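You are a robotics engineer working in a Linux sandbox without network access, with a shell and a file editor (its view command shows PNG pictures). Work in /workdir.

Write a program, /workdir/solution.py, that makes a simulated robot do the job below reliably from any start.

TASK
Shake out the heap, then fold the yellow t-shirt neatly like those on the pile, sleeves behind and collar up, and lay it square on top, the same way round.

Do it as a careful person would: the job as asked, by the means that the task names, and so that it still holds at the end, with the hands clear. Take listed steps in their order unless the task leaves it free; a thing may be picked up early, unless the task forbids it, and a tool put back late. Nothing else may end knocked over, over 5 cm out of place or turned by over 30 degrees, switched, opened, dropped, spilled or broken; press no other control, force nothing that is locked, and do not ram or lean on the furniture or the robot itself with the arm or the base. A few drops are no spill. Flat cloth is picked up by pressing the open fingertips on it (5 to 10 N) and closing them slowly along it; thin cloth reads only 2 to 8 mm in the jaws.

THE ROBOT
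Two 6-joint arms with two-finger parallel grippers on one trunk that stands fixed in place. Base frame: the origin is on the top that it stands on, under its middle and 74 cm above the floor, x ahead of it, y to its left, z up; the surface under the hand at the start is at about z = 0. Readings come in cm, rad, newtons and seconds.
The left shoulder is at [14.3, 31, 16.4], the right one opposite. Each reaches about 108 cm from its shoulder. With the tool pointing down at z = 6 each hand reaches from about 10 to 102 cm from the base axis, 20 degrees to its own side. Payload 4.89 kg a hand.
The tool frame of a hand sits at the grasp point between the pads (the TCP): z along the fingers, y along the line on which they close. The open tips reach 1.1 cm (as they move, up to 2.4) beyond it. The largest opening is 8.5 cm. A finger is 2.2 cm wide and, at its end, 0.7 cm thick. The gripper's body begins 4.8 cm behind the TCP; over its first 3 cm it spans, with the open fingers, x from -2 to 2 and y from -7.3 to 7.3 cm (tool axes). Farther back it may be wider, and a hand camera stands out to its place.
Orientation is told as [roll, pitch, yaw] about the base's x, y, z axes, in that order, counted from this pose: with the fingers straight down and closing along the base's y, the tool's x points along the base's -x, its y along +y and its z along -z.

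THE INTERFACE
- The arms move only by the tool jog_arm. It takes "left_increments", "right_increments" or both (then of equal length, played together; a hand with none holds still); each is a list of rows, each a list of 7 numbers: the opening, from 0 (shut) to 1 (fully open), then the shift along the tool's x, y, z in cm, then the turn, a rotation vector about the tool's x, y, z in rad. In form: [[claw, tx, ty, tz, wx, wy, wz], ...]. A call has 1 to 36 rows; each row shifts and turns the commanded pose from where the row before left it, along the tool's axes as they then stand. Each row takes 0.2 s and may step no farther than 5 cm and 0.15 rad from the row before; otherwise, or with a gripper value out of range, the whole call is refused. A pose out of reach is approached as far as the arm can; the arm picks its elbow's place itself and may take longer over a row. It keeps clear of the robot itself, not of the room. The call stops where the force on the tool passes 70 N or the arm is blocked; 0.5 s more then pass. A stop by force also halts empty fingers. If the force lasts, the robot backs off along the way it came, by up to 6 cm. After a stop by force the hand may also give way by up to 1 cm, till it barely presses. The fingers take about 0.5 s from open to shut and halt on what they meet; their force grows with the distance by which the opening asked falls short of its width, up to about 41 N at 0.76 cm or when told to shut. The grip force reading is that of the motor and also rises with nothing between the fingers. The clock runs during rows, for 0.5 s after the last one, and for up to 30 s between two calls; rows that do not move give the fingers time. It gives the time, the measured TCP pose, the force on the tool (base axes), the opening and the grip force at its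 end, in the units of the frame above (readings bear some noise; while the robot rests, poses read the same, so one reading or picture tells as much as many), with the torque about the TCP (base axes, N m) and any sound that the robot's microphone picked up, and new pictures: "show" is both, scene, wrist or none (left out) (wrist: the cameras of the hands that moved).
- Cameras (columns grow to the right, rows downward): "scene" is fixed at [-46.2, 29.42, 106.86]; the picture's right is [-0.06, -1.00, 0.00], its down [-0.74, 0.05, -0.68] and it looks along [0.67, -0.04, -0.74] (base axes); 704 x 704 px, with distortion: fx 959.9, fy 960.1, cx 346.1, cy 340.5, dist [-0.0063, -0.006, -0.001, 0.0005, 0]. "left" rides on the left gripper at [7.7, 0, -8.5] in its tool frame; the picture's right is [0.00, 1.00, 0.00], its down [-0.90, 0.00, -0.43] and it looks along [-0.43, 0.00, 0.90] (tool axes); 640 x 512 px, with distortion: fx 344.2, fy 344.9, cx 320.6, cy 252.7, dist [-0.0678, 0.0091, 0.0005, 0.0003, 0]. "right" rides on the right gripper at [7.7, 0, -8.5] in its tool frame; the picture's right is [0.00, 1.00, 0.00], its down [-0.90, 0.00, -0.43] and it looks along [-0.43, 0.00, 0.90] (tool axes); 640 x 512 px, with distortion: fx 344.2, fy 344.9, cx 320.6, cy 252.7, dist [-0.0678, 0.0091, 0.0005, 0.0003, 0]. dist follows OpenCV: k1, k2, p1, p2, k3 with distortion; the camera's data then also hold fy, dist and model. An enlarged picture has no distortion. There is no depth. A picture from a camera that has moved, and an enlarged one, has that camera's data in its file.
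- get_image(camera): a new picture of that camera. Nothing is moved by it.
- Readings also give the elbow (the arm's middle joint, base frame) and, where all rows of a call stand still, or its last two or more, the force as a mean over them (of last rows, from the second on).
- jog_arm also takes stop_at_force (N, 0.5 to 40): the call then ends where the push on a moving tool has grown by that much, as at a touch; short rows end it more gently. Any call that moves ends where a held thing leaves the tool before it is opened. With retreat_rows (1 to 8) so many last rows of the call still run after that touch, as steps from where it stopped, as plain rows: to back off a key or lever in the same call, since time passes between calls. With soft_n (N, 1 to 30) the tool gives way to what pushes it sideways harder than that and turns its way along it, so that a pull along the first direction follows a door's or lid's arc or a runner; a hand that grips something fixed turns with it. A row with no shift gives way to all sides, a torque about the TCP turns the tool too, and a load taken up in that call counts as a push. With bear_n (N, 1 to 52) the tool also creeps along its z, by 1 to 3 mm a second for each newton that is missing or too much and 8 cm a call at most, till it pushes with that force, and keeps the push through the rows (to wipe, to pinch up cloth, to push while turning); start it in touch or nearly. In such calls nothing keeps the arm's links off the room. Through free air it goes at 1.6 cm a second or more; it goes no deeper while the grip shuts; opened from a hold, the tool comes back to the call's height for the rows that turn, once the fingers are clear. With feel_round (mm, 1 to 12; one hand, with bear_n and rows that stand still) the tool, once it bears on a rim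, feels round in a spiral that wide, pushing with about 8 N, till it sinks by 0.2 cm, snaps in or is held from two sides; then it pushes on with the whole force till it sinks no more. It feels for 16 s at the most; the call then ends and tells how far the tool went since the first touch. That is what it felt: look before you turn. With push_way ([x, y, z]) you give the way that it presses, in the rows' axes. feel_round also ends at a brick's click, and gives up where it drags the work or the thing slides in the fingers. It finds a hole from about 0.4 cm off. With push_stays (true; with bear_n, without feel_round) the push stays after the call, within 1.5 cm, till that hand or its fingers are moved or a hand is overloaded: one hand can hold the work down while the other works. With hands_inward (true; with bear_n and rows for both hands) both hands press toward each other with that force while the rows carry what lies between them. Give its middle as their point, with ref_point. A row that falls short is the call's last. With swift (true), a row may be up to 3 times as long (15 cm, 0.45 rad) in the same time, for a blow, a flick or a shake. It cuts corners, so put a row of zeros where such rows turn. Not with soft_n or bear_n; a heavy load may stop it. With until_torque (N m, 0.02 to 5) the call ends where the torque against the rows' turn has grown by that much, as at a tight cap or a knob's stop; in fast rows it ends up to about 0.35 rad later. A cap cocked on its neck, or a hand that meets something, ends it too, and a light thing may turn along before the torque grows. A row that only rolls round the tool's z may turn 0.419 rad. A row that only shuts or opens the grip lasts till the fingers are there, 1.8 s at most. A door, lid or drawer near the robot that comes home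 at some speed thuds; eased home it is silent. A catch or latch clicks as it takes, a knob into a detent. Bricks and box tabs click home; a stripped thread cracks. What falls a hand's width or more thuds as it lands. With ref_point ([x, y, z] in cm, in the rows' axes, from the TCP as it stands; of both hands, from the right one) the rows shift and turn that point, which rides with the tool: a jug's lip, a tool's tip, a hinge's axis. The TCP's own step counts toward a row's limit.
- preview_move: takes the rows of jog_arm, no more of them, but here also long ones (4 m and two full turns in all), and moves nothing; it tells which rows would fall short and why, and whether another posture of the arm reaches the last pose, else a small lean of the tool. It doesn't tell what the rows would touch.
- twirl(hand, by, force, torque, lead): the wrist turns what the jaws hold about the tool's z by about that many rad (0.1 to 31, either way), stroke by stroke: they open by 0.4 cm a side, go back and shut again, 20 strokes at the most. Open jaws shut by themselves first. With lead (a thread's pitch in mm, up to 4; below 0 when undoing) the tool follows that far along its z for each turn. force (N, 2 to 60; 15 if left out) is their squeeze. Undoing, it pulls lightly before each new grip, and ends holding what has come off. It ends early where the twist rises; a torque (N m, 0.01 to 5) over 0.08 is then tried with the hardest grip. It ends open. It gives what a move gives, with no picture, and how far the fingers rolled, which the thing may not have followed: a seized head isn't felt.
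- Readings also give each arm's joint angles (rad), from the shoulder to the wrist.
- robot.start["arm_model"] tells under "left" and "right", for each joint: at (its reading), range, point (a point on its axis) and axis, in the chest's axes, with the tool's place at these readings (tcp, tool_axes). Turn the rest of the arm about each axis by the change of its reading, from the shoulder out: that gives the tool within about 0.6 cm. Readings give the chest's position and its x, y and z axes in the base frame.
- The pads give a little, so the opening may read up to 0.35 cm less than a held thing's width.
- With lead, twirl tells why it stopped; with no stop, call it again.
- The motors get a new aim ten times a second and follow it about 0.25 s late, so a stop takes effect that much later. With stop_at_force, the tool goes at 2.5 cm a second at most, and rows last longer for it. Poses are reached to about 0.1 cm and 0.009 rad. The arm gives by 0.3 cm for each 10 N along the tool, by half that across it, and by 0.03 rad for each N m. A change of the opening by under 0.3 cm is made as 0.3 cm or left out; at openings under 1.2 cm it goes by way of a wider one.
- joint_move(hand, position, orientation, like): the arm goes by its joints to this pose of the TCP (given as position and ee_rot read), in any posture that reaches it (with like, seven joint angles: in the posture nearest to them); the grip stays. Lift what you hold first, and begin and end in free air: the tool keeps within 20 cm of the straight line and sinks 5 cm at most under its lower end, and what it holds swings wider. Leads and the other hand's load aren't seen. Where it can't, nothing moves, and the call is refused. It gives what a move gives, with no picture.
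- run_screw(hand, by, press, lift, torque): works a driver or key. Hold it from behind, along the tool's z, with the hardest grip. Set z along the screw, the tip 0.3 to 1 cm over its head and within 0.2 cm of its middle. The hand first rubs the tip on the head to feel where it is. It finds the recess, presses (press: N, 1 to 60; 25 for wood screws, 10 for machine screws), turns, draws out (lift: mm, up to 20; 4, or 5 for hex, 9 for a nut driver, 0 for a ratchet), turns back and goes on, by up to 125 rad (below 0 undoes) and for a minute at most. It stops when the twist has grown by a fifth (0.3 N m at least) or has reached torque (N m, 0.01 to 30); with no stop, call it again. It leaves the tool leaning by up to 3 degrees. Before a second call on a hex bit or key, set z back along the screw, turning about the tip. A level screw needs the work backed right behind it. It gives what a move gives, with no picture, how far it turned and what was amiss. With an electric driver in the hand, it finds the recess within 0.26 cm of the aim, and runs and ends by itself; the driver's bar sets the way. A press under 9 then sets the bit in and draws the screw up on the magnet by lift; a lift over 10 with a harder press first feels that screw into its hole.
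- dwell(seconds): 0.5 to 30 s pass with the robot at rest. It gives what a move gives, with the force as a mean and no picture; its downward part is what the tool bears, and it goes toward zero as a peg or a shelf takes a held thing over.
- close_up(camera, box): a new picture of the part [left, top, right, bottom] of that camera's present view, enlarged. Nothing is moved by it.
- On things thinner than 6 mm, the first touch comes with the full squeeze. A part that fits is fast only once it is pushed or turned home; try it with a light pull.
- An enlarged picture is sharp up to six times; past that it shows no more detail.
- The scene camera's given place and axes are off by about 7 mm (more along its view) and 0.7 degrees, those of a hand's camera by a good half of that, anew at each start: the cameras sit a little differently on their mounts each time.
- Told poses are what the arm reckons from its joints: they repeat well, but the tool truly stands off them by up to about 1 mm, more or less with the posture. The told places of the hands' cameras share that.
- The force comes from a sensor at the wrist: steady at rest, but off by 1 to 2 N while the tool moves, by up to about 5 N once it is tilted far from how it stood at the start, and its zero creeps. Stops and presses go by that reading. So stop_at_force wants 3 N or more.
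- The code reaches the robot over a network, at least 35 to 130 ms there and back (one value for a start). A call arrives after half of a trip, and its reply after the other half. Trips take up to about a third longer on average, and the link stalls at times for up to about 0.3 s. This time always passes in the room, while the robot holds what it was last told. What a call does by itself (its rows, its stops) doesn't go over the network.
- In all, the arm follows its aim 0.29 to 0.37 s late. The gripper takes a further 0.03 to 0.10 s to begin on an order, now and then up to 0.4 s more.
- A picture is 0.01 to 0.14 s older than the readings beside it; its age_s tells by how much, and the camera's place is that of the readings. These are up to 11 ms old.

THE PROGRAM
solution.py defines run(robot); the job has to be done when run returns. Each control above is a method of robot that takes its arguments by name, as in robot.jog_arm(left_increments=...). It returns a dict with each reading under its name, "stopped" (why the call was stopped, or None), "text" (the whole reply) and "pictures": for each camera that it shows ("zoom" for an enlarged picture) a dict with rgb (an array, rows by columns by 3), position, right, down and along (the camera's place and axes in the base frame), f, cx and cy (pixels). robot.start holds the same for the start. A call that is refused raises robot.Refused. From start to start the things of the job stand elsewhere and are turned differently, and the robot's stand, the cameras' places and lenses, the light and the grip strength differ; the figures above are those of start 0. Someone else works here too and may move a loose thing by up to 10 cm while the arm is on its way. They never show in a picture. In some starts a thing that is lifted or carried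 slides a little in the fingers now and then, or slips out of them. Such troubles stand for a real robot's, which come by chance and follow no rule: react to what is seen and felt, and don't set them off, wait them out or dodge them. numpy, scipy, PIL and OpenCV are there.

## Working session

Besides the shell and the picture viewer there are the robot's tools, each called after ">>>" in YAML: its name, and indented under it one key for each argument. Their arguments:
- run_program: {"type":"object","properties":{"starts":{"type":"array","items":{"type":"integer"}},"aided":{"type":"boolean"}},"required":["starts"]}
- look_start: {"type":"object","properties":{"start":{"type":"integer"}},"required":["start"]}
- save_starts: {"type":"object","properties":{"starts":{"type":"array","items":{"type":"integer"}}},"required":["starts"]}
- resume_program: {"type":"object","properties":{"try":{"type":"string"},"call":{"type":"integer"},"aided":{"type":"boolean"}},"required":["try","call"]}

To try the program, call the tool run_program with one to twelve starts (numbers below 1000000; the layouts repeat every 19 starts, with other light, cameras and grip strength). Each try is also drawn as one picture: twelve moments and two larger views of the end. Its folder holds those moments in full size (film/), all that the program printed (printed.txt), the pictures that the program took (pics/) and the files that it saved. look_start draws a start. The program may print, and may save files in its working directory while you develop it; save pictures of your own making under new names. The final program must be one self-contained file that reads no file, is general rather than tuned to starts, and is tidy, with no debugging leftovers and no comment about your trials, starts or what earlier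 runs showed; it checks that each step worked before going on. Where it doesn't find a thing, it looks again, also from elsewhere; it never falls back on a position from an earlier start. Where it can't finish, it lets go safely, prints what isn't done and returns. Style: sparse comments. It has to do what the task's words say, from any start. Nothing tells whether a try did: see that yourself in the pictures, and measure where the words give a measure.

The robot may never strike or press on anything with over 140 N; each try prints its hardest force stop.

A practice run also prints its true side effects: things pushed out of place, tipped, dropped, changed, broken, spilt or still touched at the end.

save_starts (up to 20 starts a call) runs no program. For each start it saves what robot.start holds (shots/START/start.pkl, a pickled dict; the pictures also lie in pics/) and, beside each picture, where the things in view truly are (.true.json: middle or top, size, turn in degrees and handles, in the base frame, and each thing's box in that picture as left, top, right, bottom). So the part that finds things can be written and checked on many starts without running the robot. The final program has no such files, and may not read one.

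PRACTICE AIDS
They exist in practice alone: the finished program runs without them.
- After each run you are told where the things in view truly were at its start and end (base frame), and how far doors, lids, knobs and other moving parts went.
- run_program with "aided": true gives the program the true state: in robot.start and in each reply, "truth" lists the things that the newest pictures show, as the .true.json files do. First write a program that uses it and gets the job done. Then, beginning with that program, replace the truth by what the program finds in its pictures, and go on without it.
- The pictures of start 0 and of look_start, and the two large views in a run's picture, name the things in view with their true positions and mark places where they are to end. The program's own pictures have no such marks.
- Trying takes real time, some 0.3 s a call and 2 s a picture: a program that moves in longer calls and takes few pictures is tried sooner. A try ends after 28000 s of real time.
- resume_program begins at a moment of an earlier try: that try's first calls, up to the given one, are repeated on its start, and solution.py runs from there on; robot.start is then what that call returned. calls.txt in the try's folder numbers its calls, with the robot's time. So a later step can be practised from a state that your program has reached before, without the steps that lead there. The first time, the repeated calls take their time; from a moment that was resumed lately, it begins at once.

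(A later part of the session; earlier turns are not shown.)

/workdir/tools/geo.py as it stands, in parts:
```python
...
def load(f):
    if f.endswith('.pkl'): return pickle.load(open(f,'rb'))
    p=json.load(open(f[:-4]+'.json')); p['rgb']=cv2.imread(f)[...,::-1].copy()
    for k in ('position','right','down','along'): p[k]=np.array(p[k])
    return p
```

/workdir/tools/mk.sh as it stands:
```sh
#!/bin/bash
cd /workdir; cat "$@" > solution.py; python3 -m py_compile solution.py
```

View /workdir/view/m.png

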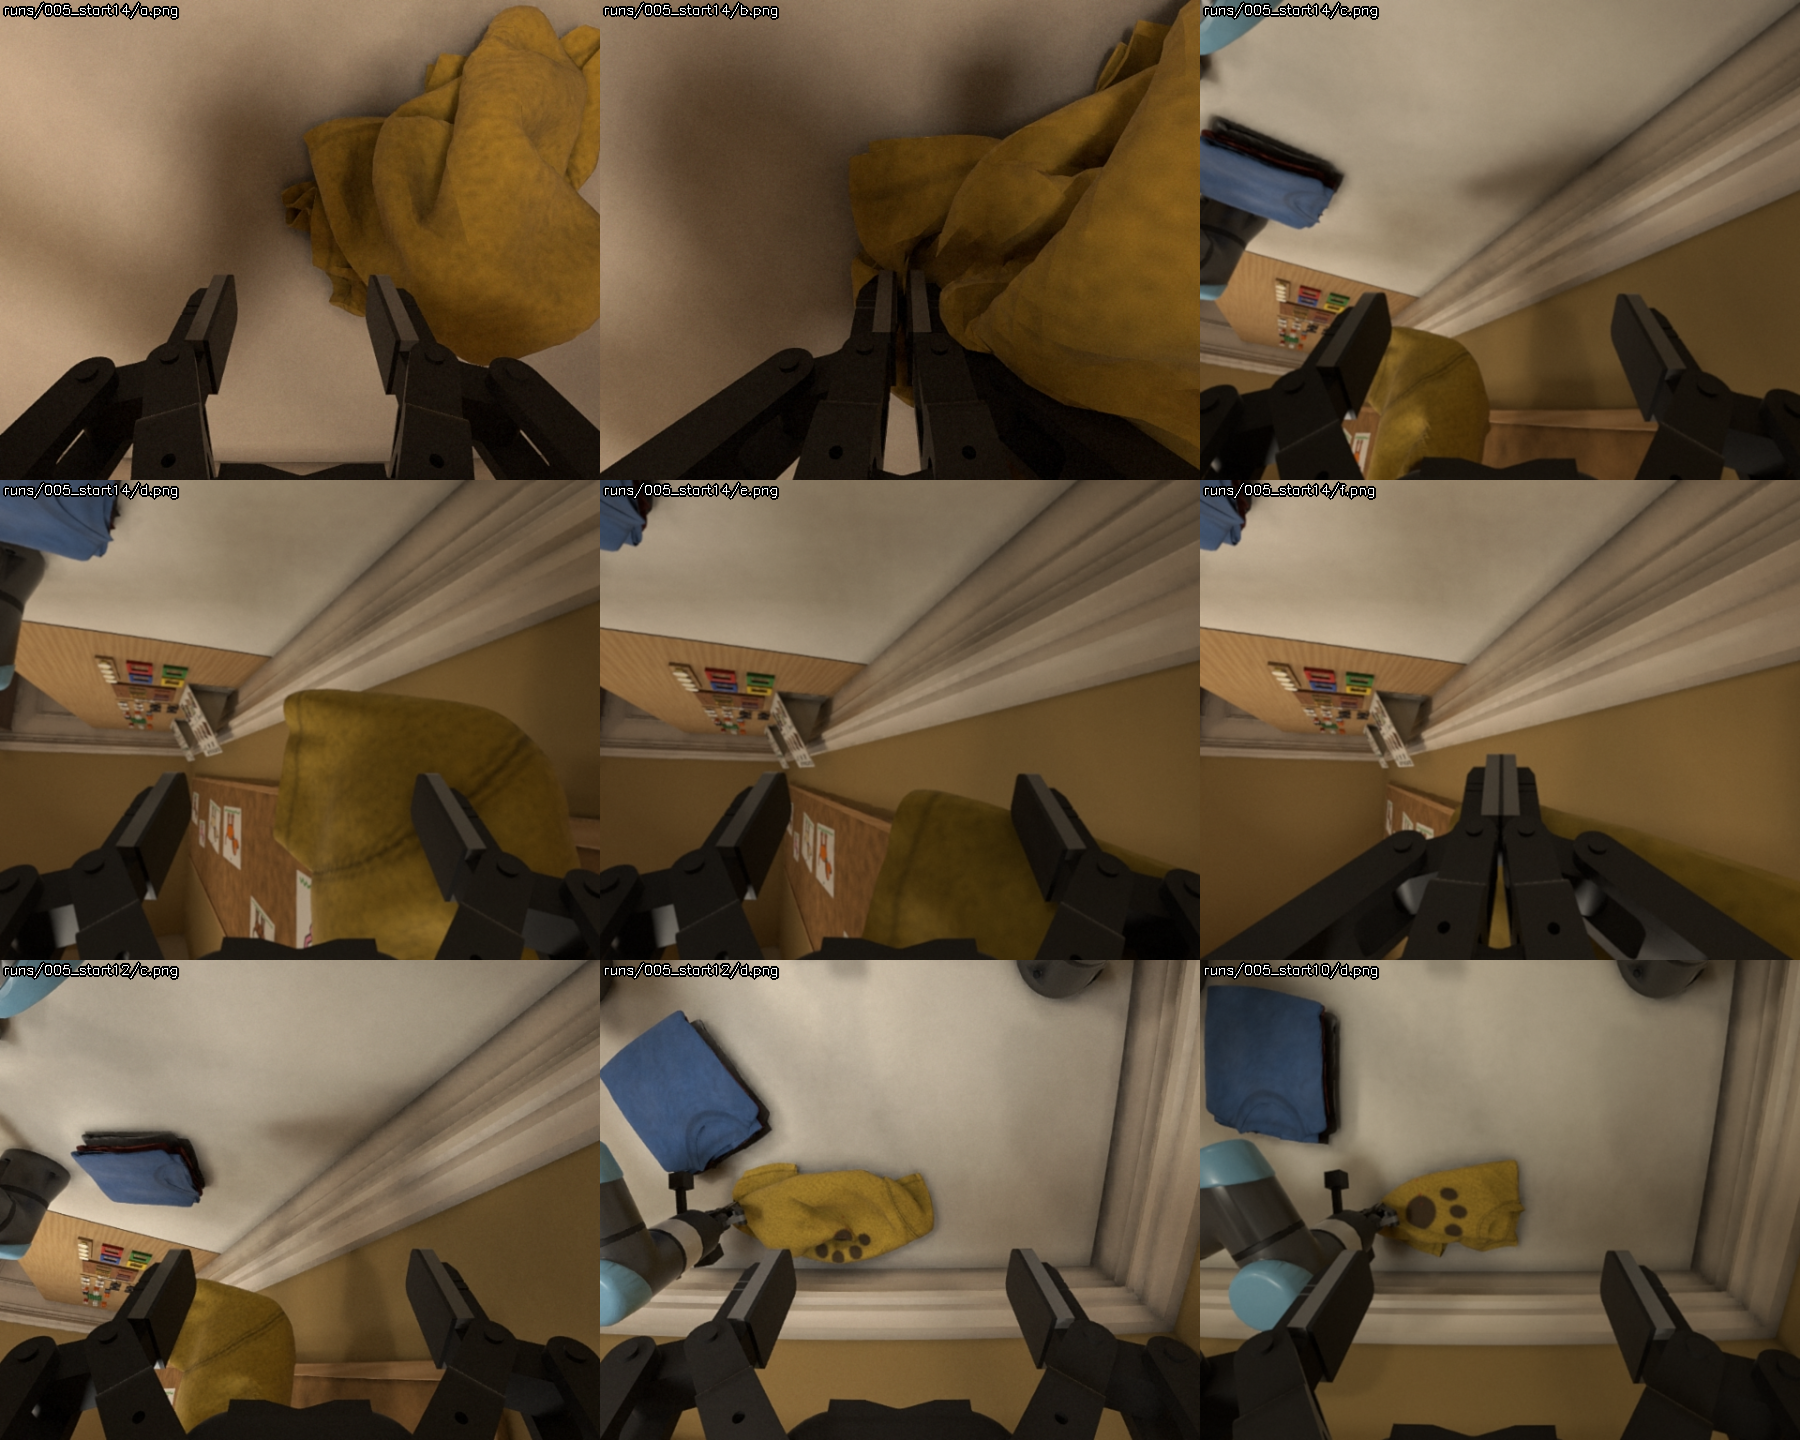

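```bash
cd /workdir; cat > src/a_motion.py <<'E'
"""Shakes out a heaped t-shirt, folds it and lays it on the pile. Lengths in cm, base frame."""
import cv2
import numpy as np
from scipy import ndimage
from scipy.optimize import least_squares
from scipy.spatial import cKDTree
from scipy.spatial.transform import Rotation

HANDS = ("left", "right")
OTHER = {"left": "right", "right": "left"}
UP = np.array([0.0, 0.0, 1.0])
DOWN = np.diag([-1.0, 1.0, -1.0])
FULL_OPENING = 8.5


class Trouble(Exception):
    pass


def vec(*values):
    return np.array(values, float)


def at(xy, z):
    return vec(xy[0], xy[1], z)


def unit(v):
    return np.asarray(v, float) / max(np.linalg.norm(v), 1e-9)


def perp(v):
    return vec(-v[1], v[0])


def heading(v):
    return float(np.degrees(np.arctan2(v[1], v[0])))


def direction(degrees):
    return vec(np.cos(np.radians(degrees)), np.sin(np.radians(degrees)))


def wrap(degrees, period=360.0):
    return (degrees + period / 2) % period - period / 2


def spin(axis, angle):
    return cv2.Rodrigues(np.asarray(axis, float) * angle)[0]


def rotvec(R):
    return Rotation.from_matrix(R).as_rotvec()


def tool(yaw=0.0, lean=0.0, roll=0.0):
    """Tool axes: fingers down, leaning by `lean` degrees towards the heading `yaw`, closing across it."""
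    return Rotation.from_euler("xyz", [roll, -lean, yaw], degrees=True).as_matrix() @ DOWN


def tipped(R, way, degrees):
    """The same tool with its fingers swung towards the level direction `way`."""
    return spin(np.cross(-UP, at(unit(way), 0)), np.radians(degrees)) @ R


def blend(a, b, t):
    return a[0] + (b[0] - a[0]) * t, spin(rotvec(b[1] @ a[1].T), t) @ a[1], b[2]


def tip_reach(opening):
    """How far the fingertips stand beyond the TCP."""
    return np.sqrt(5.7 ** 2 - (opening / 2 - 0.6) ** 2) - 3.3


# ---------------------------------------------------------------- arm model

class Arm:
    JOINTS = [0, 1, 3, 4, 5, 6]
    # base, shoulder, upper arm, elbow, forearm, three wrist links, palm, camera, fingers
    RADII = vec(7.2, 6.2, 5.4, 6.0, 4.2, 4.2, 4.2, 4.2, 2.2, 2.2, 1.0)

    def __init__(self, model, chest):
        self.zero = np.array(model["at"])[self.JOINTS]
        self.limits = np.array(model["range"])[self.JOINTS]
        self.points = np.array(model["point"])[self.JOINTS] + chest
        self.axes = np.array([unit(a) for a in np.array(model["axis"])[self.JOINTS]])
        self.tcp = np.array(model["tcp"]) + chest
        self.tool = Rotation.from_matrix(np.array(model["tool_axes"]).T).as_matrix()
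        self.base = self.points[0, :2]

    def forward(self, q):
        R, t, points, axes = np.eye(3), np.zeros(3), np.zeros((6, 3)), np.zeros((6, 3))
        for i in range(6):
            points[i], axes[i] = R @ self.points[i] + t, R @ self.axes[i]
            turn = spin(axes[i], q[i] - self.zero[i])
            R, t = turn @ R, turn @ (t - points[i]) + points[i]
        return R @ self.tcp + t, R @ self.tool, points, axes

    def inverse(self, p, R, q):
        for _ in range(25):
            x, Q, points, axes = self.forward(q)
            miss = np.r_[p - x, 20 * cv2.Rodrigues(R @ Q.T)[0].ravel()]
            if miss @ miss < 0.01:
                break
            J = np.r_[np.cross(axes, x - points).T, 20 * axes.T]
            step = J.T @ np.linalg.solve(J @ J.T + np.eye(6), miss)
            q = np.clip(q + step * min(1, 0.4 / np.abs(step).max()), *self.limits.T)
        return q, np.linalg.norm(miss)

    def links(self, q, claw):
        x, R, P, _ = self.forward(q)
        X, Y, Z = R.T
        inward = unit(P[1] - P[0])
        elbow = P[2] + 13.1 * inward
        palm = 3.6 + 1.6 * claw
        return np.array([(P[0] - 16 * UP, P[0] + UP), (P[0], P[1] + 1.5 * inward), (P[1], elbow),
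                         (elbow + 1.5 * inward, P[2]), (P[2], P[3]), (P[3] - 1.8 * inward, P[4]),
                         (P[4] - 1.8 * unit(P[5] - P[4]), P[5]), (P[5] - 1.8 * Z, x - 14 * Z),
                         (x - 7 * Z - palm * Y, x - 7 * Z + palm * Y),
                         (x - 12 * Z + 3 * X, x - 10.5 * Z + 9.5 * X),
                         (x - 4.3 * claw * Y, x + 4.3 * claw * Y)])


MAST = np.array([[(0, 0, 0), (0, 0, 3)], [(-6, 0, 11), (6, 0, 11)], [(-2, 0, 10), (-16, 0, 70)]], float)
MAST_RADII = vec(5.5, 3.0, 2.5)


def gap(A, ra, B, rb):
    """Least distance between two sets of capsules."""
    P = (A[:, :1] + (A[:, 1:] - A[:, :1]) * np.linspace(0, 1, 9)[:, None])[:, :, None] - B[:, 0]
    d = B[:, 1] - B[:, 0]
    u = np.clip((P * d).sum(-1) / np.maximum((d * d).sum(-1), 1e-6), 0, 1)
    return (np.linalg.norm(P - u[..., None] * d, axis=-1) - ra[:, None, None] - rb).min()


# ---------------------------------------------------------------- moving

class Hands:
    def __init__(self, robot):
        self.robot = robot
        self.now = robot.start
        chest = vec(*self.now["chest position"])
        self.arms = {h: Arm(self.now["arm_model"][h], chest) for h in HANDS}
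        self.claw = {h: float(np.clip(self.width(h) / FULL_OPENING, 0, 1)) for h in HANDS}
        self.walls = None

    def width(self, hand):
        return self.now[hand + "_width"]

    def force(self, hand):
        return vec(*self.now[hand + "_force"])

    def position(self, hand):
        return vec(*self.now[hand + "_position"])

    def axes(self, hand):
        return Rotation.from_euler("xyz", self.now[hand + "_ee_rot"]).as_matrix() @ DOWN

    def pose(self, hand):
        return self.position(hand), self.axes(hand), self.claw[hand]

    def joints(self, hand):
        return vec(*self.now[hand + "_joint angles"])[Arm.JOINTS]

    def room(self, links):
        """Clearance of one arm from the walls, the table, the mast and itself."""
        r = Arm.RADII
        return min((self.walls - links[2:, :, :2] - r[2:, None, None]).min(),
                   (links[3:10, :, 2] - r[3:10, None]).min() + 1.5,
                   gap(links[2:], r[2:], MAST, MAST_RADII),
                   gap(links[6:], r[6:], links[:3], r[:3]),
                   gap(links[8:], r[8:], links[4:5], r[4:5]))

    def clearance(self, paths, start=None, alone=False, enough=-np.inf):
        """Least clearance while the hands follow `paths` together; well below zero when out of reach."""
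        q = {h: self.joints(h) for h in HANDS} | (start or {})
        links = {h: self.arms[h].links(q[h], self.claw[h]) for h in HANDS}
        least = np.inf
        for i in range(max(map(len, paths.values()))):
            for h, path in paths.items():
                p, R, claw = path[min(i, len(path) - 1)]
                q[h], miss = self.arms[h].inverse(p, R, q[h])
                if miss > 0.4:
                    return -20 - miss
                links[h] = self.arms[h].links(q[h], claw)
                slack = min((q[h] - self.arms[h].limits[:, 0]).min(), (self.arms[h].limits[:, 1] - q[h]).min())
                straight = min(q[h][2] - 0.15, abs(np.sin(q[h][4])) - 0.15)
                least = min(least, self.room(links[h]), 2 + 20 * min(slack, straight))
            if not alone:
                least = min(least, gap(links["left"], Arm.RADII, links["right"], Arm.RADII) - 1.5)
            if least < enough:
                break
        return least

    def trace(self, ways, step=4.8, turn=0.145, start=None):
        """Rows of poses through way points (position, axes, claw); what is left out stays as it was."""
        last = {h: self.pose(h) for h in ways} | (start or {})
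        paths = {h: [] for h in ways}
        for i in range(max(map(len, ways.values()))):
            goal, rows = {}, 1
            for h, way in ways.items():
                given = (*way[i], None, None) if i < len(way) else (None,) * 3
                goal[h] = tuple(last[h][k] if given[k] is None else given[k] for k in range(3))
                rows = max(rows, np.linalg.norm(goal[h][0] - last[h][0]) / (step[i] if np.ndim(step) else step),
                           np.linalg.norm(rotvec(goal[h][1] @ last[h][1].T)) / turn)
            rows = int(np.ceil(rows))
            for h in ways:
                paths[h] += [blend(last[h], goal[h], k / rows) for k in range(1, rows + 1)]
            last = goal
        return paths

    def play(self, paths, **options):
        rows = max(map(len, paths.values()))
        calls = int(np.ceil(rows / 35))
        for part in np.array_split(np.arange(rows), calls):
            increments = {}
            for h, path in paths.items():
                p, R, _ = self.pose(h)
                increments[h + "_increments"] = table = []
                for i in part:
                    target, axes, claw = path[min(i, len(path) - 1)]
                    shift, turn = R.T @ (target - p), rotvec(R.T @ axes)
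                    most = 3 if options.get("swift") else 1
                    shift *= min(1, 4.99 * most / max(np.linalg.norm(shift), 1e-9))
                    turn *= min(1, 0.1495 * most / max(np.linalg.norm(turn), 1e-9))
                    table.append([float(v) for v in (claw, *shift, *turn)])
                    p, R = p + R @ shift, R @ spin(turn, 1)
                    self.claw[h] = claw
            self.now = self.robot.jog_arm(**increments, **options)
            if self.now["stopped"]:
                print("stopped:", self.now["stopped"])  #dbg
                return False
        return True

    def go(self, ways, step=4.8, **options):
        paths = self.trace(ways, step)
        room = self.clearance(paths)
        if room < 1.5: print("  tight", round(room, 1), {h: [np.round(w[0], 0) for w in ways[h] if w[0] is not None] for h in ways})  #dbg
        if room < -3:
            raise Trouble("no clear way for the arms")
        return self.play(paths, **options)

    def picture(self, camera, box=None):
        if box is None:
            reply = self.robot.get_image(camera=camera)
        else:
            reply = self.robot.close_up(camera=camera, box=[int(v) for v in box])
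        self.truth = reply.get("truth")  #dbg
        return reply["pictures"][camera if box is None else "zoom"]
E
cat > src/b_see.py <<'E'


# ---------------------------------------------------------------- seeing

def project(picture, points):
    d = np.asarray(points, float) - picture["position"]
    depth = np.maximum(d @ picture["along"], 1e-3)
    x, y = np.clip(d @ picture["right"] / depth, -2, 2), np.clip(d @ picture["down"] / depth, -2, 2)
    if picture.get("dist") is not None:
        k1, k2, p1, p2, k3 = picture["dist"]
        r = x * x + y * y
        gain = 1 + r * (k1 + r * (k2 + r * k3))
        x, y = x * gain + 2 * p1 * x * y + p2 * (r + 2 * x * x), y * gain + p1 * (r + 2 * y * y) + 2 * p2 * x * y
    return np.stack([picture["cx"] + picture["f"] * x, picture["cy"] + picture.get("fy", picture["f"]) * y], -1)


def disk(radius):
    return cv2.getStructuringElement(cv2.MORPH_ELLIPSE, (2 * int(radius) + 1,) * 2)


def tidy(mask, operation, radius):
    return cv2.morphologyEx(mask.astype(np.uint8), operation, disk(radius)) > 0


def largest(mask):
    count, labels, stats, _ = cv2.connectedComponentsWithStats(mask.astype(np.uint8))
    return labels == 1 + np.argmax(stats[1:, cv2.CC_STAT_AREA]) if count > 1 else mask


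class Plan:
    """A picture redrawn as a map of the level plane at height z; x runs up the map and y to its left."""
    SCALE = 6
    CORNER = vec(72, 85)
    SIZE = (80, 145)

    def __init__(self, picture, z, walls=None):
        self.picture, self.z, self.eye = picture, z, np.asarray(picture["position"])
        rows, columns = np.indices((self.SIZE[0] * self.SCALE, self.SIZE[1] * self.SCALE))
        self.xy = self.place(np.stack([columns, rows], -1))
        uv = project(picture, np.dstack([self.xy, np.full(rows.shape, z)])).astype(np.float32)
        height, width = picture["rgb"].shape[:2]
        self.rgb = cv2.remap(np.ascontiguousarray(picture["rgb"]), uv[..., 0], uv[..., 1], cv2.INTER_LINEAR).astype(np.float32)
        self.seen = (uv[..., 0] > 1) & (uv[..., 0] < width - 2) & (uv[..., 1] > 1) & (uv[..., 1] < height - 2)
        self.table = self.seen & (self.xy[..., 0] > -4)
        if walls is not None:
            self.table &= (self.xy < walls + 1.5).all(-1)
        smooth = cv2.GaussianBlur(self.rgb, (0, 0), 0.8) + 4
        plain = self.table & (smooth.min(-1) > 0.55 * smooth.max(-1)) & (smooth[..., 1] > 70)
        self.colour = smooth / (np.median(smooth[plain], 0) if plain.sum() > 500 else vec(170, 155, 135))

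    def place(self, pixels):
        return self.CORNER - np.asarray(pixels, float)[..., ::-1] / self.SCALE

    def pixel(self, xy):
        return ((self.CORNER - np.asarray(xy)) * self.SCALE)[..., ::-1]

    def sample(self, image, xy):
        return ndimage.map_coordinates(image.astype(np.float32), np.moveaxis(self.pixel(xy)[..., ::-1], -1, 0), order=1)

    def area(self, mask):
        return mask.sum() / self.SCALE ** 2

    def outline(self, mask):
        contours, _ = cv2.findContours(mask.astype(np.uint8), cv2.RETR_EXTERNAL, cv2.CHAIN_APPROX_NONE)
        return self.place(max(contours, key=len)[:, 0])

    def yellow(self):
        red, green, blue = np.moveaxis(self.colour, -1, 0)
        return tidy(self.table & (blue < 0.55 * green) & (red < 1.6 * green) & (green > 0.14), cv2.MORPH_OPEN, 1)

    def cloth(self):
        yellow = self.yellow()
        near = largest(tidy(yellow, cv2.MORPH_CLOSE, self.SCALE))
        dark = (self.colour[..., 1] < 0.5) & tidy(yellow & near, cv2.MORPH_CLOSE, 3 * self.SCALE)
        return ndimage.binary_fill_holes(largest(tidy(yellow & near | dark, cv2.MORPH_CLOSE, 1)))
E
cat > src/dbg.py <<'E'


import pickle, time
T0 = time.time()
COUNT = [0]
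def note(H, tag):
    L = H.now
    print(f"[{time.time()-T0:.0f}|{L['time_s']:.0f}] {tag}", *[f"{h[0]}{np.round(L[h+'_position'],1).tolist()} F{L[h+'_force']} w{L[h+'_width']}" for h in HANDS])
def tell(H):
    for t in H.truth or []:
        if t["name"].startswith("yellow"):
            print("    truth H", t["own_corners"][:2], "S", t["own_corners"][2:], "N", t["neck"], "open", t["lies_open"], "top", t["top_z"])
            return t
def keep(H, plan, tag, mask=None, marks=(), lines=()):
    COUNT[0] += 1
    name = f"v{COUNT[0]:02d}_{tag}"
    pickle.dump(dict(plan.picture, truth=H.truth), open(name + ".pkl", "wb"))
    im = np.clip(plan.colour * 190, 0, 255).astype(np.uint8)[..., ::-1].copy()
    if mask is not None:
        cv2.drawContours(im, cv2.findContours(mask.astype(np.uint8), cv2.RETR_LIST, cv2.CHAIN_APPROX_NONE)[0], -1, (0, 160, 0), 1)
    for l in lines:
        cv2.polylines(im, [plan.pixel(l).round().astype(np.int32)], True, (255, 0, 255), 1)
    for m in marks:
        cv2.circle(im, tuple(plan.pixel(np.asarray(m)[:2]).round().astype(int).tolist()), 4, (0, 0, 255), 2)
    for t in H.truth or []:
        if t["name"].startswith("yellow"):
            for s, p in zip("HHSSN", t["own_corners"] + [t["neck"]]):
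                u = plan.pixel(np.array(p[:2])).round().astype(int)
                cv2.circle(im, tuple(u.tolist()), 2, (255, 0, 0), -1); cv2.putText(im, s, tuple((u + 3).tolist()), 0, 0.45, (255, 0, 0), 1)
    cv2.imwrite(name + ".png", im[20:430, 120:760])
E
cat > src/e4.py <<'E'


def pinch(H, grips, opening=4.5, force=7):
    c = opening / FULL_OPENING
    H.go({h: [(at(p, tip_reach(opening) + z), R, c)] for h, (p, R, z) in grips.items()}, step=3.5)
    H.play({h: [(*H.pose(h)[:2], c * k) for k in (1, 1, 1, 1, 1, .75, .5, .25, 0, 0)] for h in grips}, bear_n=force)
    note(H, "pinched")

def shake(H, hands, d, n=2):
    H.play({h: [(H.position(h) + d * k, H.axes(h), 0) for k in [1, 0] * n + [0]] for h in hands}, swift=True)

def view(H, h, tag):
    P = Plan(H.picture(h), 1.0, H.walls); m = P.cloth()
    keep(H, P, tag, m); tell(H); print("    area", round(P.area(m)))
    return P, m

def far_end(P, m, origin):
    o = P.outline(m)
    tip = o[np.argmax(np.linalg.norm(o - origin, axis=1))]
    pts = P.xy[m]
    inward = unit(pts[np.linalg.norm(pts - tip, axis=1) < 5].mean(0) - tip)
    return tip, inward

def run(robot):
    H = Hands(robot); H.walls = vec(66, 57)
    H.go({"left": [(vec(42, 20, 54), tool(0, -12))], "right": [(vec(38, -20, 35), tool(10))]})
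    P, m = view(H, "left", "heap")
    c = P.xy[m].mean(0); c += (P.eye[:2] - c) * 0.08
    H.go({"left": [(vec(40, 33, 52), tool(0, -5))]})
    H.go({"right": [(at(c, 18), tool(20), 0.7), (at(c, 9.5),)]})
    H.play({"right": [(*H.pose("right")[:2], 0)]}); note(H, "top")
    h = "right"
    ENDS = {"right": (vec(50, 22, 52), tool(60, 45), vec(51, -26, 3.5), tool(20, 0)), "left": (vec(50, -16, 52), tool(-55, 45), vec(51, 32, 3.5), tool(-20, 0))}
    PARK = {"left": (vec(30, 30, 45), tool(0, -5), 1.0), "right": (vec(35, -30, 45), tool(0, -5), 1.0)}
    LOOK = {"left": (vec(52, 18, 40), tool(0, -15), 1.0), "right": (vec(52, -12, 40), tool(0, -15), 1.0)}
    for k in range(3):
        o = OTHER[h]; s = 1 if h == "left" else -1
        top, Rt, end, Re = ENDS[h]
        H.go({o: [(H.position(o) + 6 * UP, None, 0.6), PARK[o]], h: [(H.position(h),), (at(H.position(h), 30),)]})
        H.go({h: [(vec(48, 3 - 5 * s, 66), tipped(tool(-50 * s), direction(-50 * s), 45))]}); note(H, "up")
        shake(H, [h], vec(0, 0, -12))
        H.go({h: [(top + [0, 0, 3], Rt), (end, Re)]}); note(H, "laid")
        H.go({o: [LOOK[o]]})
        P, m = view(H, o, "line")
        tip, inward = far_end(P, m, end[:2])
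        g = tip + 2.5 * inward
        yaw = wrap(heading(inward) + 30 * -s, 180) + 30 * s
        yaw = wrap(heading(inward), 180)
        if o == "left" and yaw > 60: yaw -= 180
        if o == "right" and yaw < -60: yaw += 180
        print("   tip", tip.round(1), "L", np.linalg.norm(tip - end[:2]).round(1), "yaw", round(yaw))
        H.go({o: [(at(g, 12), tool(yaw), 0.53)]})
        pinch(H, {o: (g, tool(yaw), 1.0)})
        h = o
    D = np.linalg.norm(H.position("left") - H.position("right")) + 1
    def pair(x, z, lean=0, D=D):
        return {"left": (vec(x, 8 + D / 2, z), tool(-60, lean)), "right": (vec(x, 8 - D / 2, z), tool(60, lean))}
    H.go({h: [(at(H.position(h), 20),), pair(45, 50, 10)[h]] for h in HANDS}); note(H, "both up")
    for k in range(3):
        H.go({h: [pair(45, 50, 10, D + 1.5 * k + 1.5)[h], (None,), (None,)] for h in HANDS}); note(H, "stretch")
        if H.force("right")[1] - H.force("left")[1] > 5: break
    D = np.linalg.norm(H.position("left") - H.position("right"))
    shake(H, HANDS, vec(0, 0, -10))
    H.picture("scene"); tell(H)
    H.go({h: [pair(28, 40, 0, D)[h] if 0 else (vec(30, 8 + (D / 2 if h == "left" else -D / 2), 38), tool(-30 if h == "left" else 30)), (vec(55, 12 + (D / 2 - 1) * (1 if h == "left" else -1), 3.5), tool(-30 if h == "left" else 30))] for h in HANDS}); note(H, "laid")
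    H.play({h: [(*H.pose(h)[:2], 0.5)] for h in HANDS})
    H.go({"left": [(H.position("left") + 8 * UP,), (vec(42, 15, 54), tool(0, -12), 1.0)], "right": [(H.position("right") + 8 * UP,), PARK["right"]]})
    view(H, "left", "spread")
E
cat > tools/fake.py <<'E'
"""Kinematic stand-in for the robot: catches crashes and unreachable ways before a real run."""
import sys, pickle, numpy as np, importlib.util, os
from scipy.spatial.transform import Rotation as Rot
DOWN=np.diag([-1.,1,-1])
def module(path='/workdir/solution.py'):
    sp=importlib.util.spec_from_file_location('sol',path); S=importlib.util.module_from_spec(sp); sp.loader.exec_module(S); return S
class Fake:
    class Refused(Exception): pass
    def __init__(s,S,start=14,draw=None):
        s.S=S; s.start=pickle.load(open(f'/workdir/shots/{start}/start.pkl','rb')); s.st=dict(s.start)
        s.arms={h:S.Arm(s.start['arm_model'][h],np.array(s.start['chest position'])) for h in S.HANDS}
        s.draw=draw; s.log=[]
    def jog_arm(s,left_increments=None,right_increments=None,**kw):
        st=dict(s.st); n=0
        for h,rows in(('left',left_increments),('right',right_increments)):
            if rows is None: continue
            assert 1<=len(rows)<=36; n=len(rows)
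            p=np.array(st[h+'_position']); R=Rot.from_euler('xyz',st[h+'_ee_rot']).as_matrix()@DOWN
            q=np.array(st[h+'_joint angles'])[s.S.Arm.JOINTS]
            for r in rows:
                m=3 if kw.get('swift') else 1
                assert 0<=r[0]<=1 and np.linalg.norm(r[1:4])<=5*m and np.linalg.norm(r[4:])<=.15*m,r
                p=p+R@r[1:4]; R=R@Rot.from_rotvec(r[4:]).as_matrix(); q,_=s.arms[h].inverse(p,R,q)
            st[h+'_position']=list(p); st[h+'_ee_rot']=list(Rot.from_matrix(R@DOWN).as_euler('xyz')); st[h+'_width']=max(0.3,rows[-1][0]*8.5)
            st[h+'_joint angles']=list(np.insert(q,2,0))
        st['time_s']+=n*.2+.6; st['stopped']=None; s.st=st; s.log.append(st); return st
    def dwell(s,seconds): s.st=dict(s.st,time_s=s.st['time_s']+seconds); return s.st
    def get_image(s,camera):
        if camera=='scene': return dict(pictures={'scene':s.start['pictures']['scene']})
        p=np.array(s.st[camera+'_position']); R=Rot.from_euler('xyz',s.st[camera+'_ee_rot']).as_matrix()@DOWN
        pic=dict(position=p+R@[7.7,0,-8.5],right=R@[0,1,0],down=R@[-.9026,0,-.4305],along=R@[-.4305,0,.9026],f=344.2,cx=320.,cy=253.)
        im=np.full((512,640,3),(170,155,135),np.uint8)
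        import cv2
        for poly,z,col in s.draw(s):
            uv=s.S.project(pic,np.c_[np.array(poly,float),np.full(len(poly),z)]); cv2.fillPoly(im,[uv.round().astype(np.int32)],col)
        pic['rgb']=im; return dict(pictures={camera:pic})
E
cat > /tmp/a.py <<'E'
import sys,os; sys.path.insert(0,'/workdir/tools')
from fake import *
S=module(); os.makedirs('/tmp/fk',exist_ok=True); os.chdir('/tmp/fk')
def draw(F):
    l,r=F.st['left_position'],F.st['right_position']
    if r[2]<5: return [([(45,-26),(57,-26),(57,15),(48,24)],1,(160,120,25))]
    if l[2]<5: return [([(45,32),(57,32),(57,-15),(48,-22)],1,(160,120,25))]
    return [([(20,18),(38,18),(38,36),(20,36)],1,(160,120,25))]
S.run(Fake(S,14,draw))
E
tools/mk.sh src/a_motion.py src/b_see.py src/dbg.py src/e4.py; python3 /tmp/a.py 2>&1 | cut -c1-220
```

```text
    area 327
[0|7] top l[40.0, 33.0, 52.0] F[0.0, 0.0, 0.0] w8.5 r[29.6, 26.4, 9.5] F[0.0, 0.0, 0.0] w0.3
  tight -6.1 {'left': [array([40., 33., 58.]), array([30., 30., 45.])], 'right': [array([30., 26., 10.]), array([30., 26., 30.])]}
Traceback (most recent call last):
  File "/tmp/a.py", line 9, in <module>
    S.run(Fake(S,14,draw))
    ~~~~~^^^^^^^^^^^^^^^^^
  File "/workdir/solution.py", line 393, in run
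    H.go({o: [(H.position(o) + 6 * UP, None, 0.6), PARK[o]], h: [(H.position(h),), (at(H.position(h), 30),)]})
    ~~~~^^^^^^^^^^^^^^^^^^^^^^^^^^^^^^^^^^^^^^^^^^^^^^^^^^^^^^^^^^^^^^^^^^^^^^^^^^^^^^^^^^^^^^^^^^^^^^^^^^^^^^
  File "/workdir/solution.py", line 240, in go
    raise Trouble("no clear way for the arms")
sol.Trouble: no clear way for the arms
```

```bash
cd /workdir; python3 - <<'E'
s=open('src/e4.py').read()
s=s.replace('''[(vec(40, 33, 52), tool(0, -5))]''','''[(vec(32, 32, 58), tool(-20, 5))]''')
s=s.replace('''"left": (vec(30, 30, 45), tool(0, -5), 1.0)''','''"left": (vec(32, 32, 58), tool(-20, 5), 1.0)''')
s=s.replace('''        H.go({o: [(H.position(o) + 6 * UP, None, 0.6), PARK[o]], h: [(H.position(h),), (at(H.position(h), 30),)]})
        H.go({h: [(vec(48, 3 - 5 * s, 66), tipped(tool(-50 * s), direction(-50 * s), 45))]}); note(H, "up")''',
'''        if k: H.go({o: [(H.position(o) + 6 * UP, None, 0.6), PARK[o]], h: [(H.position(h),), (at(H.position(h), 25),)]})
        H.go({h: [(vec(46, 5, 35), tool(-30 * s, 10)), (vec(48, 3, 66), tool(-50 * s, 45))]}); note(H, "up")''')
open('src/e4.py','w').write(s)
E
tools/mk.sh src/a_motion.py src/b_see.py src/dbg.py src/e4.py; python3 /tmp/a.py 2>&1 | cut -c1-220
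```

```text
    area 327
[0|7] top l[32.0, 32.0, 58.0] F[0.0, 0.0, 0.0] w8.5 r[29.6, 26.4, 9.5] F[0.0, 0.0, 0.0] w0.3
[0|11] up l[32.0, 32.0, 58.0] F[0.0, 0.0, 0.0] w8.5 r[48.0, 3.0, 66.0] F[0.0, 0.0, 0.0] w0.3
[0|17] laid l[32.0, 32.0, 58.0] F[0.0, 0.0, 0.0] w8.5 r[51.0, -26.0, 3.5] F[0.0, 0.0, 0.0] w0.3
    area 489
   tip [48.2 23.7] L 49.7 yaw -70
[1|25] pinched l[49.0, 21.3, 3.2] F[0.0, 0.0, 0.0] w0.3 r[51.0, -26.0, 3.5] F[0.0, 0.0, 0.0] w0.3
[1|31] up l[48.0, 3.0, 66.0] F[0.0, 0.0, 0.0] w0.3 r[35.0, -30.0, 45.0] F[0.0, 0.0, 0.0] w8.5
[1|37] laid l[51.0, 32.0, 3.5] F[0.0, 0.0, 0.0] w0.3 r[35.0, -30.0, 45.0] F[0.0, 0.0, 0.0] w8.5
    area 542
   tip [ 48.2 -21.8] L 53.9 yaw 67
[1|45] pinched l[51.0, 32.0, 3.5] F[0.0, 0.0, 0.0] w0.3 r[49.1, -19.5, 3.2] F[0.0, 0.0, 0.0] w0.3
[1|52] up l[32.0, 32.0, 58.0] F[0.0, 0.0, 0.0] w8.5 r[48.0, 3.0, 66.0] F[0.0, 0.0, 0.0] w0.3
[1|58] laid l[32.0, 32.0, 58.0] F[0.0, 0.0, 0.0] w8.5 r[51.0, -26.0, 3.5] F[0.0, 0.0, 0.0] w0.3
    area 489
   tip [48.2 23.7] L 49.7 yaw -70
[2|66] pinched l[49.0, 21.3, 3.2] F[0.0, 0.0, 0.0] w0.3 r[51.0, -26.0, 3.5] F[0.0, 0.0, 0.0] w0.3
[2|69] both up l[45.0, 32.2, 50.0] F[0.0, 0.0, 0.0] w0.3 r[45.0, -16.2, 50.0] F[0.0, 0.0, 0.0] w0.3
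[2|70] stretch l[45.0, 32.9, 50.0] F[0.0, 0.0, 0.0] w0.3 r[45.0, -16.9, 50.0] F[0.0, 0.0, 0.0] w0.3
[2|71] stretch l[45.0, 33.7, 50.0] F[0.0, 0.0, 0.0] w0.3 r[45.0, -17.7, 50.0] F[0.0, 0.0, 0.0] w0.3
[2|73] stretch l[45.0, 34.4, 50.0] F[0.0, 0.0, 0.0] w0.3 r[45.0, -18.4, 50.0] F[0.0, 0.0, 0.0] w0.3
[2|78] laid l[55.0, 37.4, 3.5] F[0.0, 0.0, 0.0] w0.3 r[55.0, -13.4, 3.5] F[0.0, 0.0, 0.0] w0.3
    area 327
```

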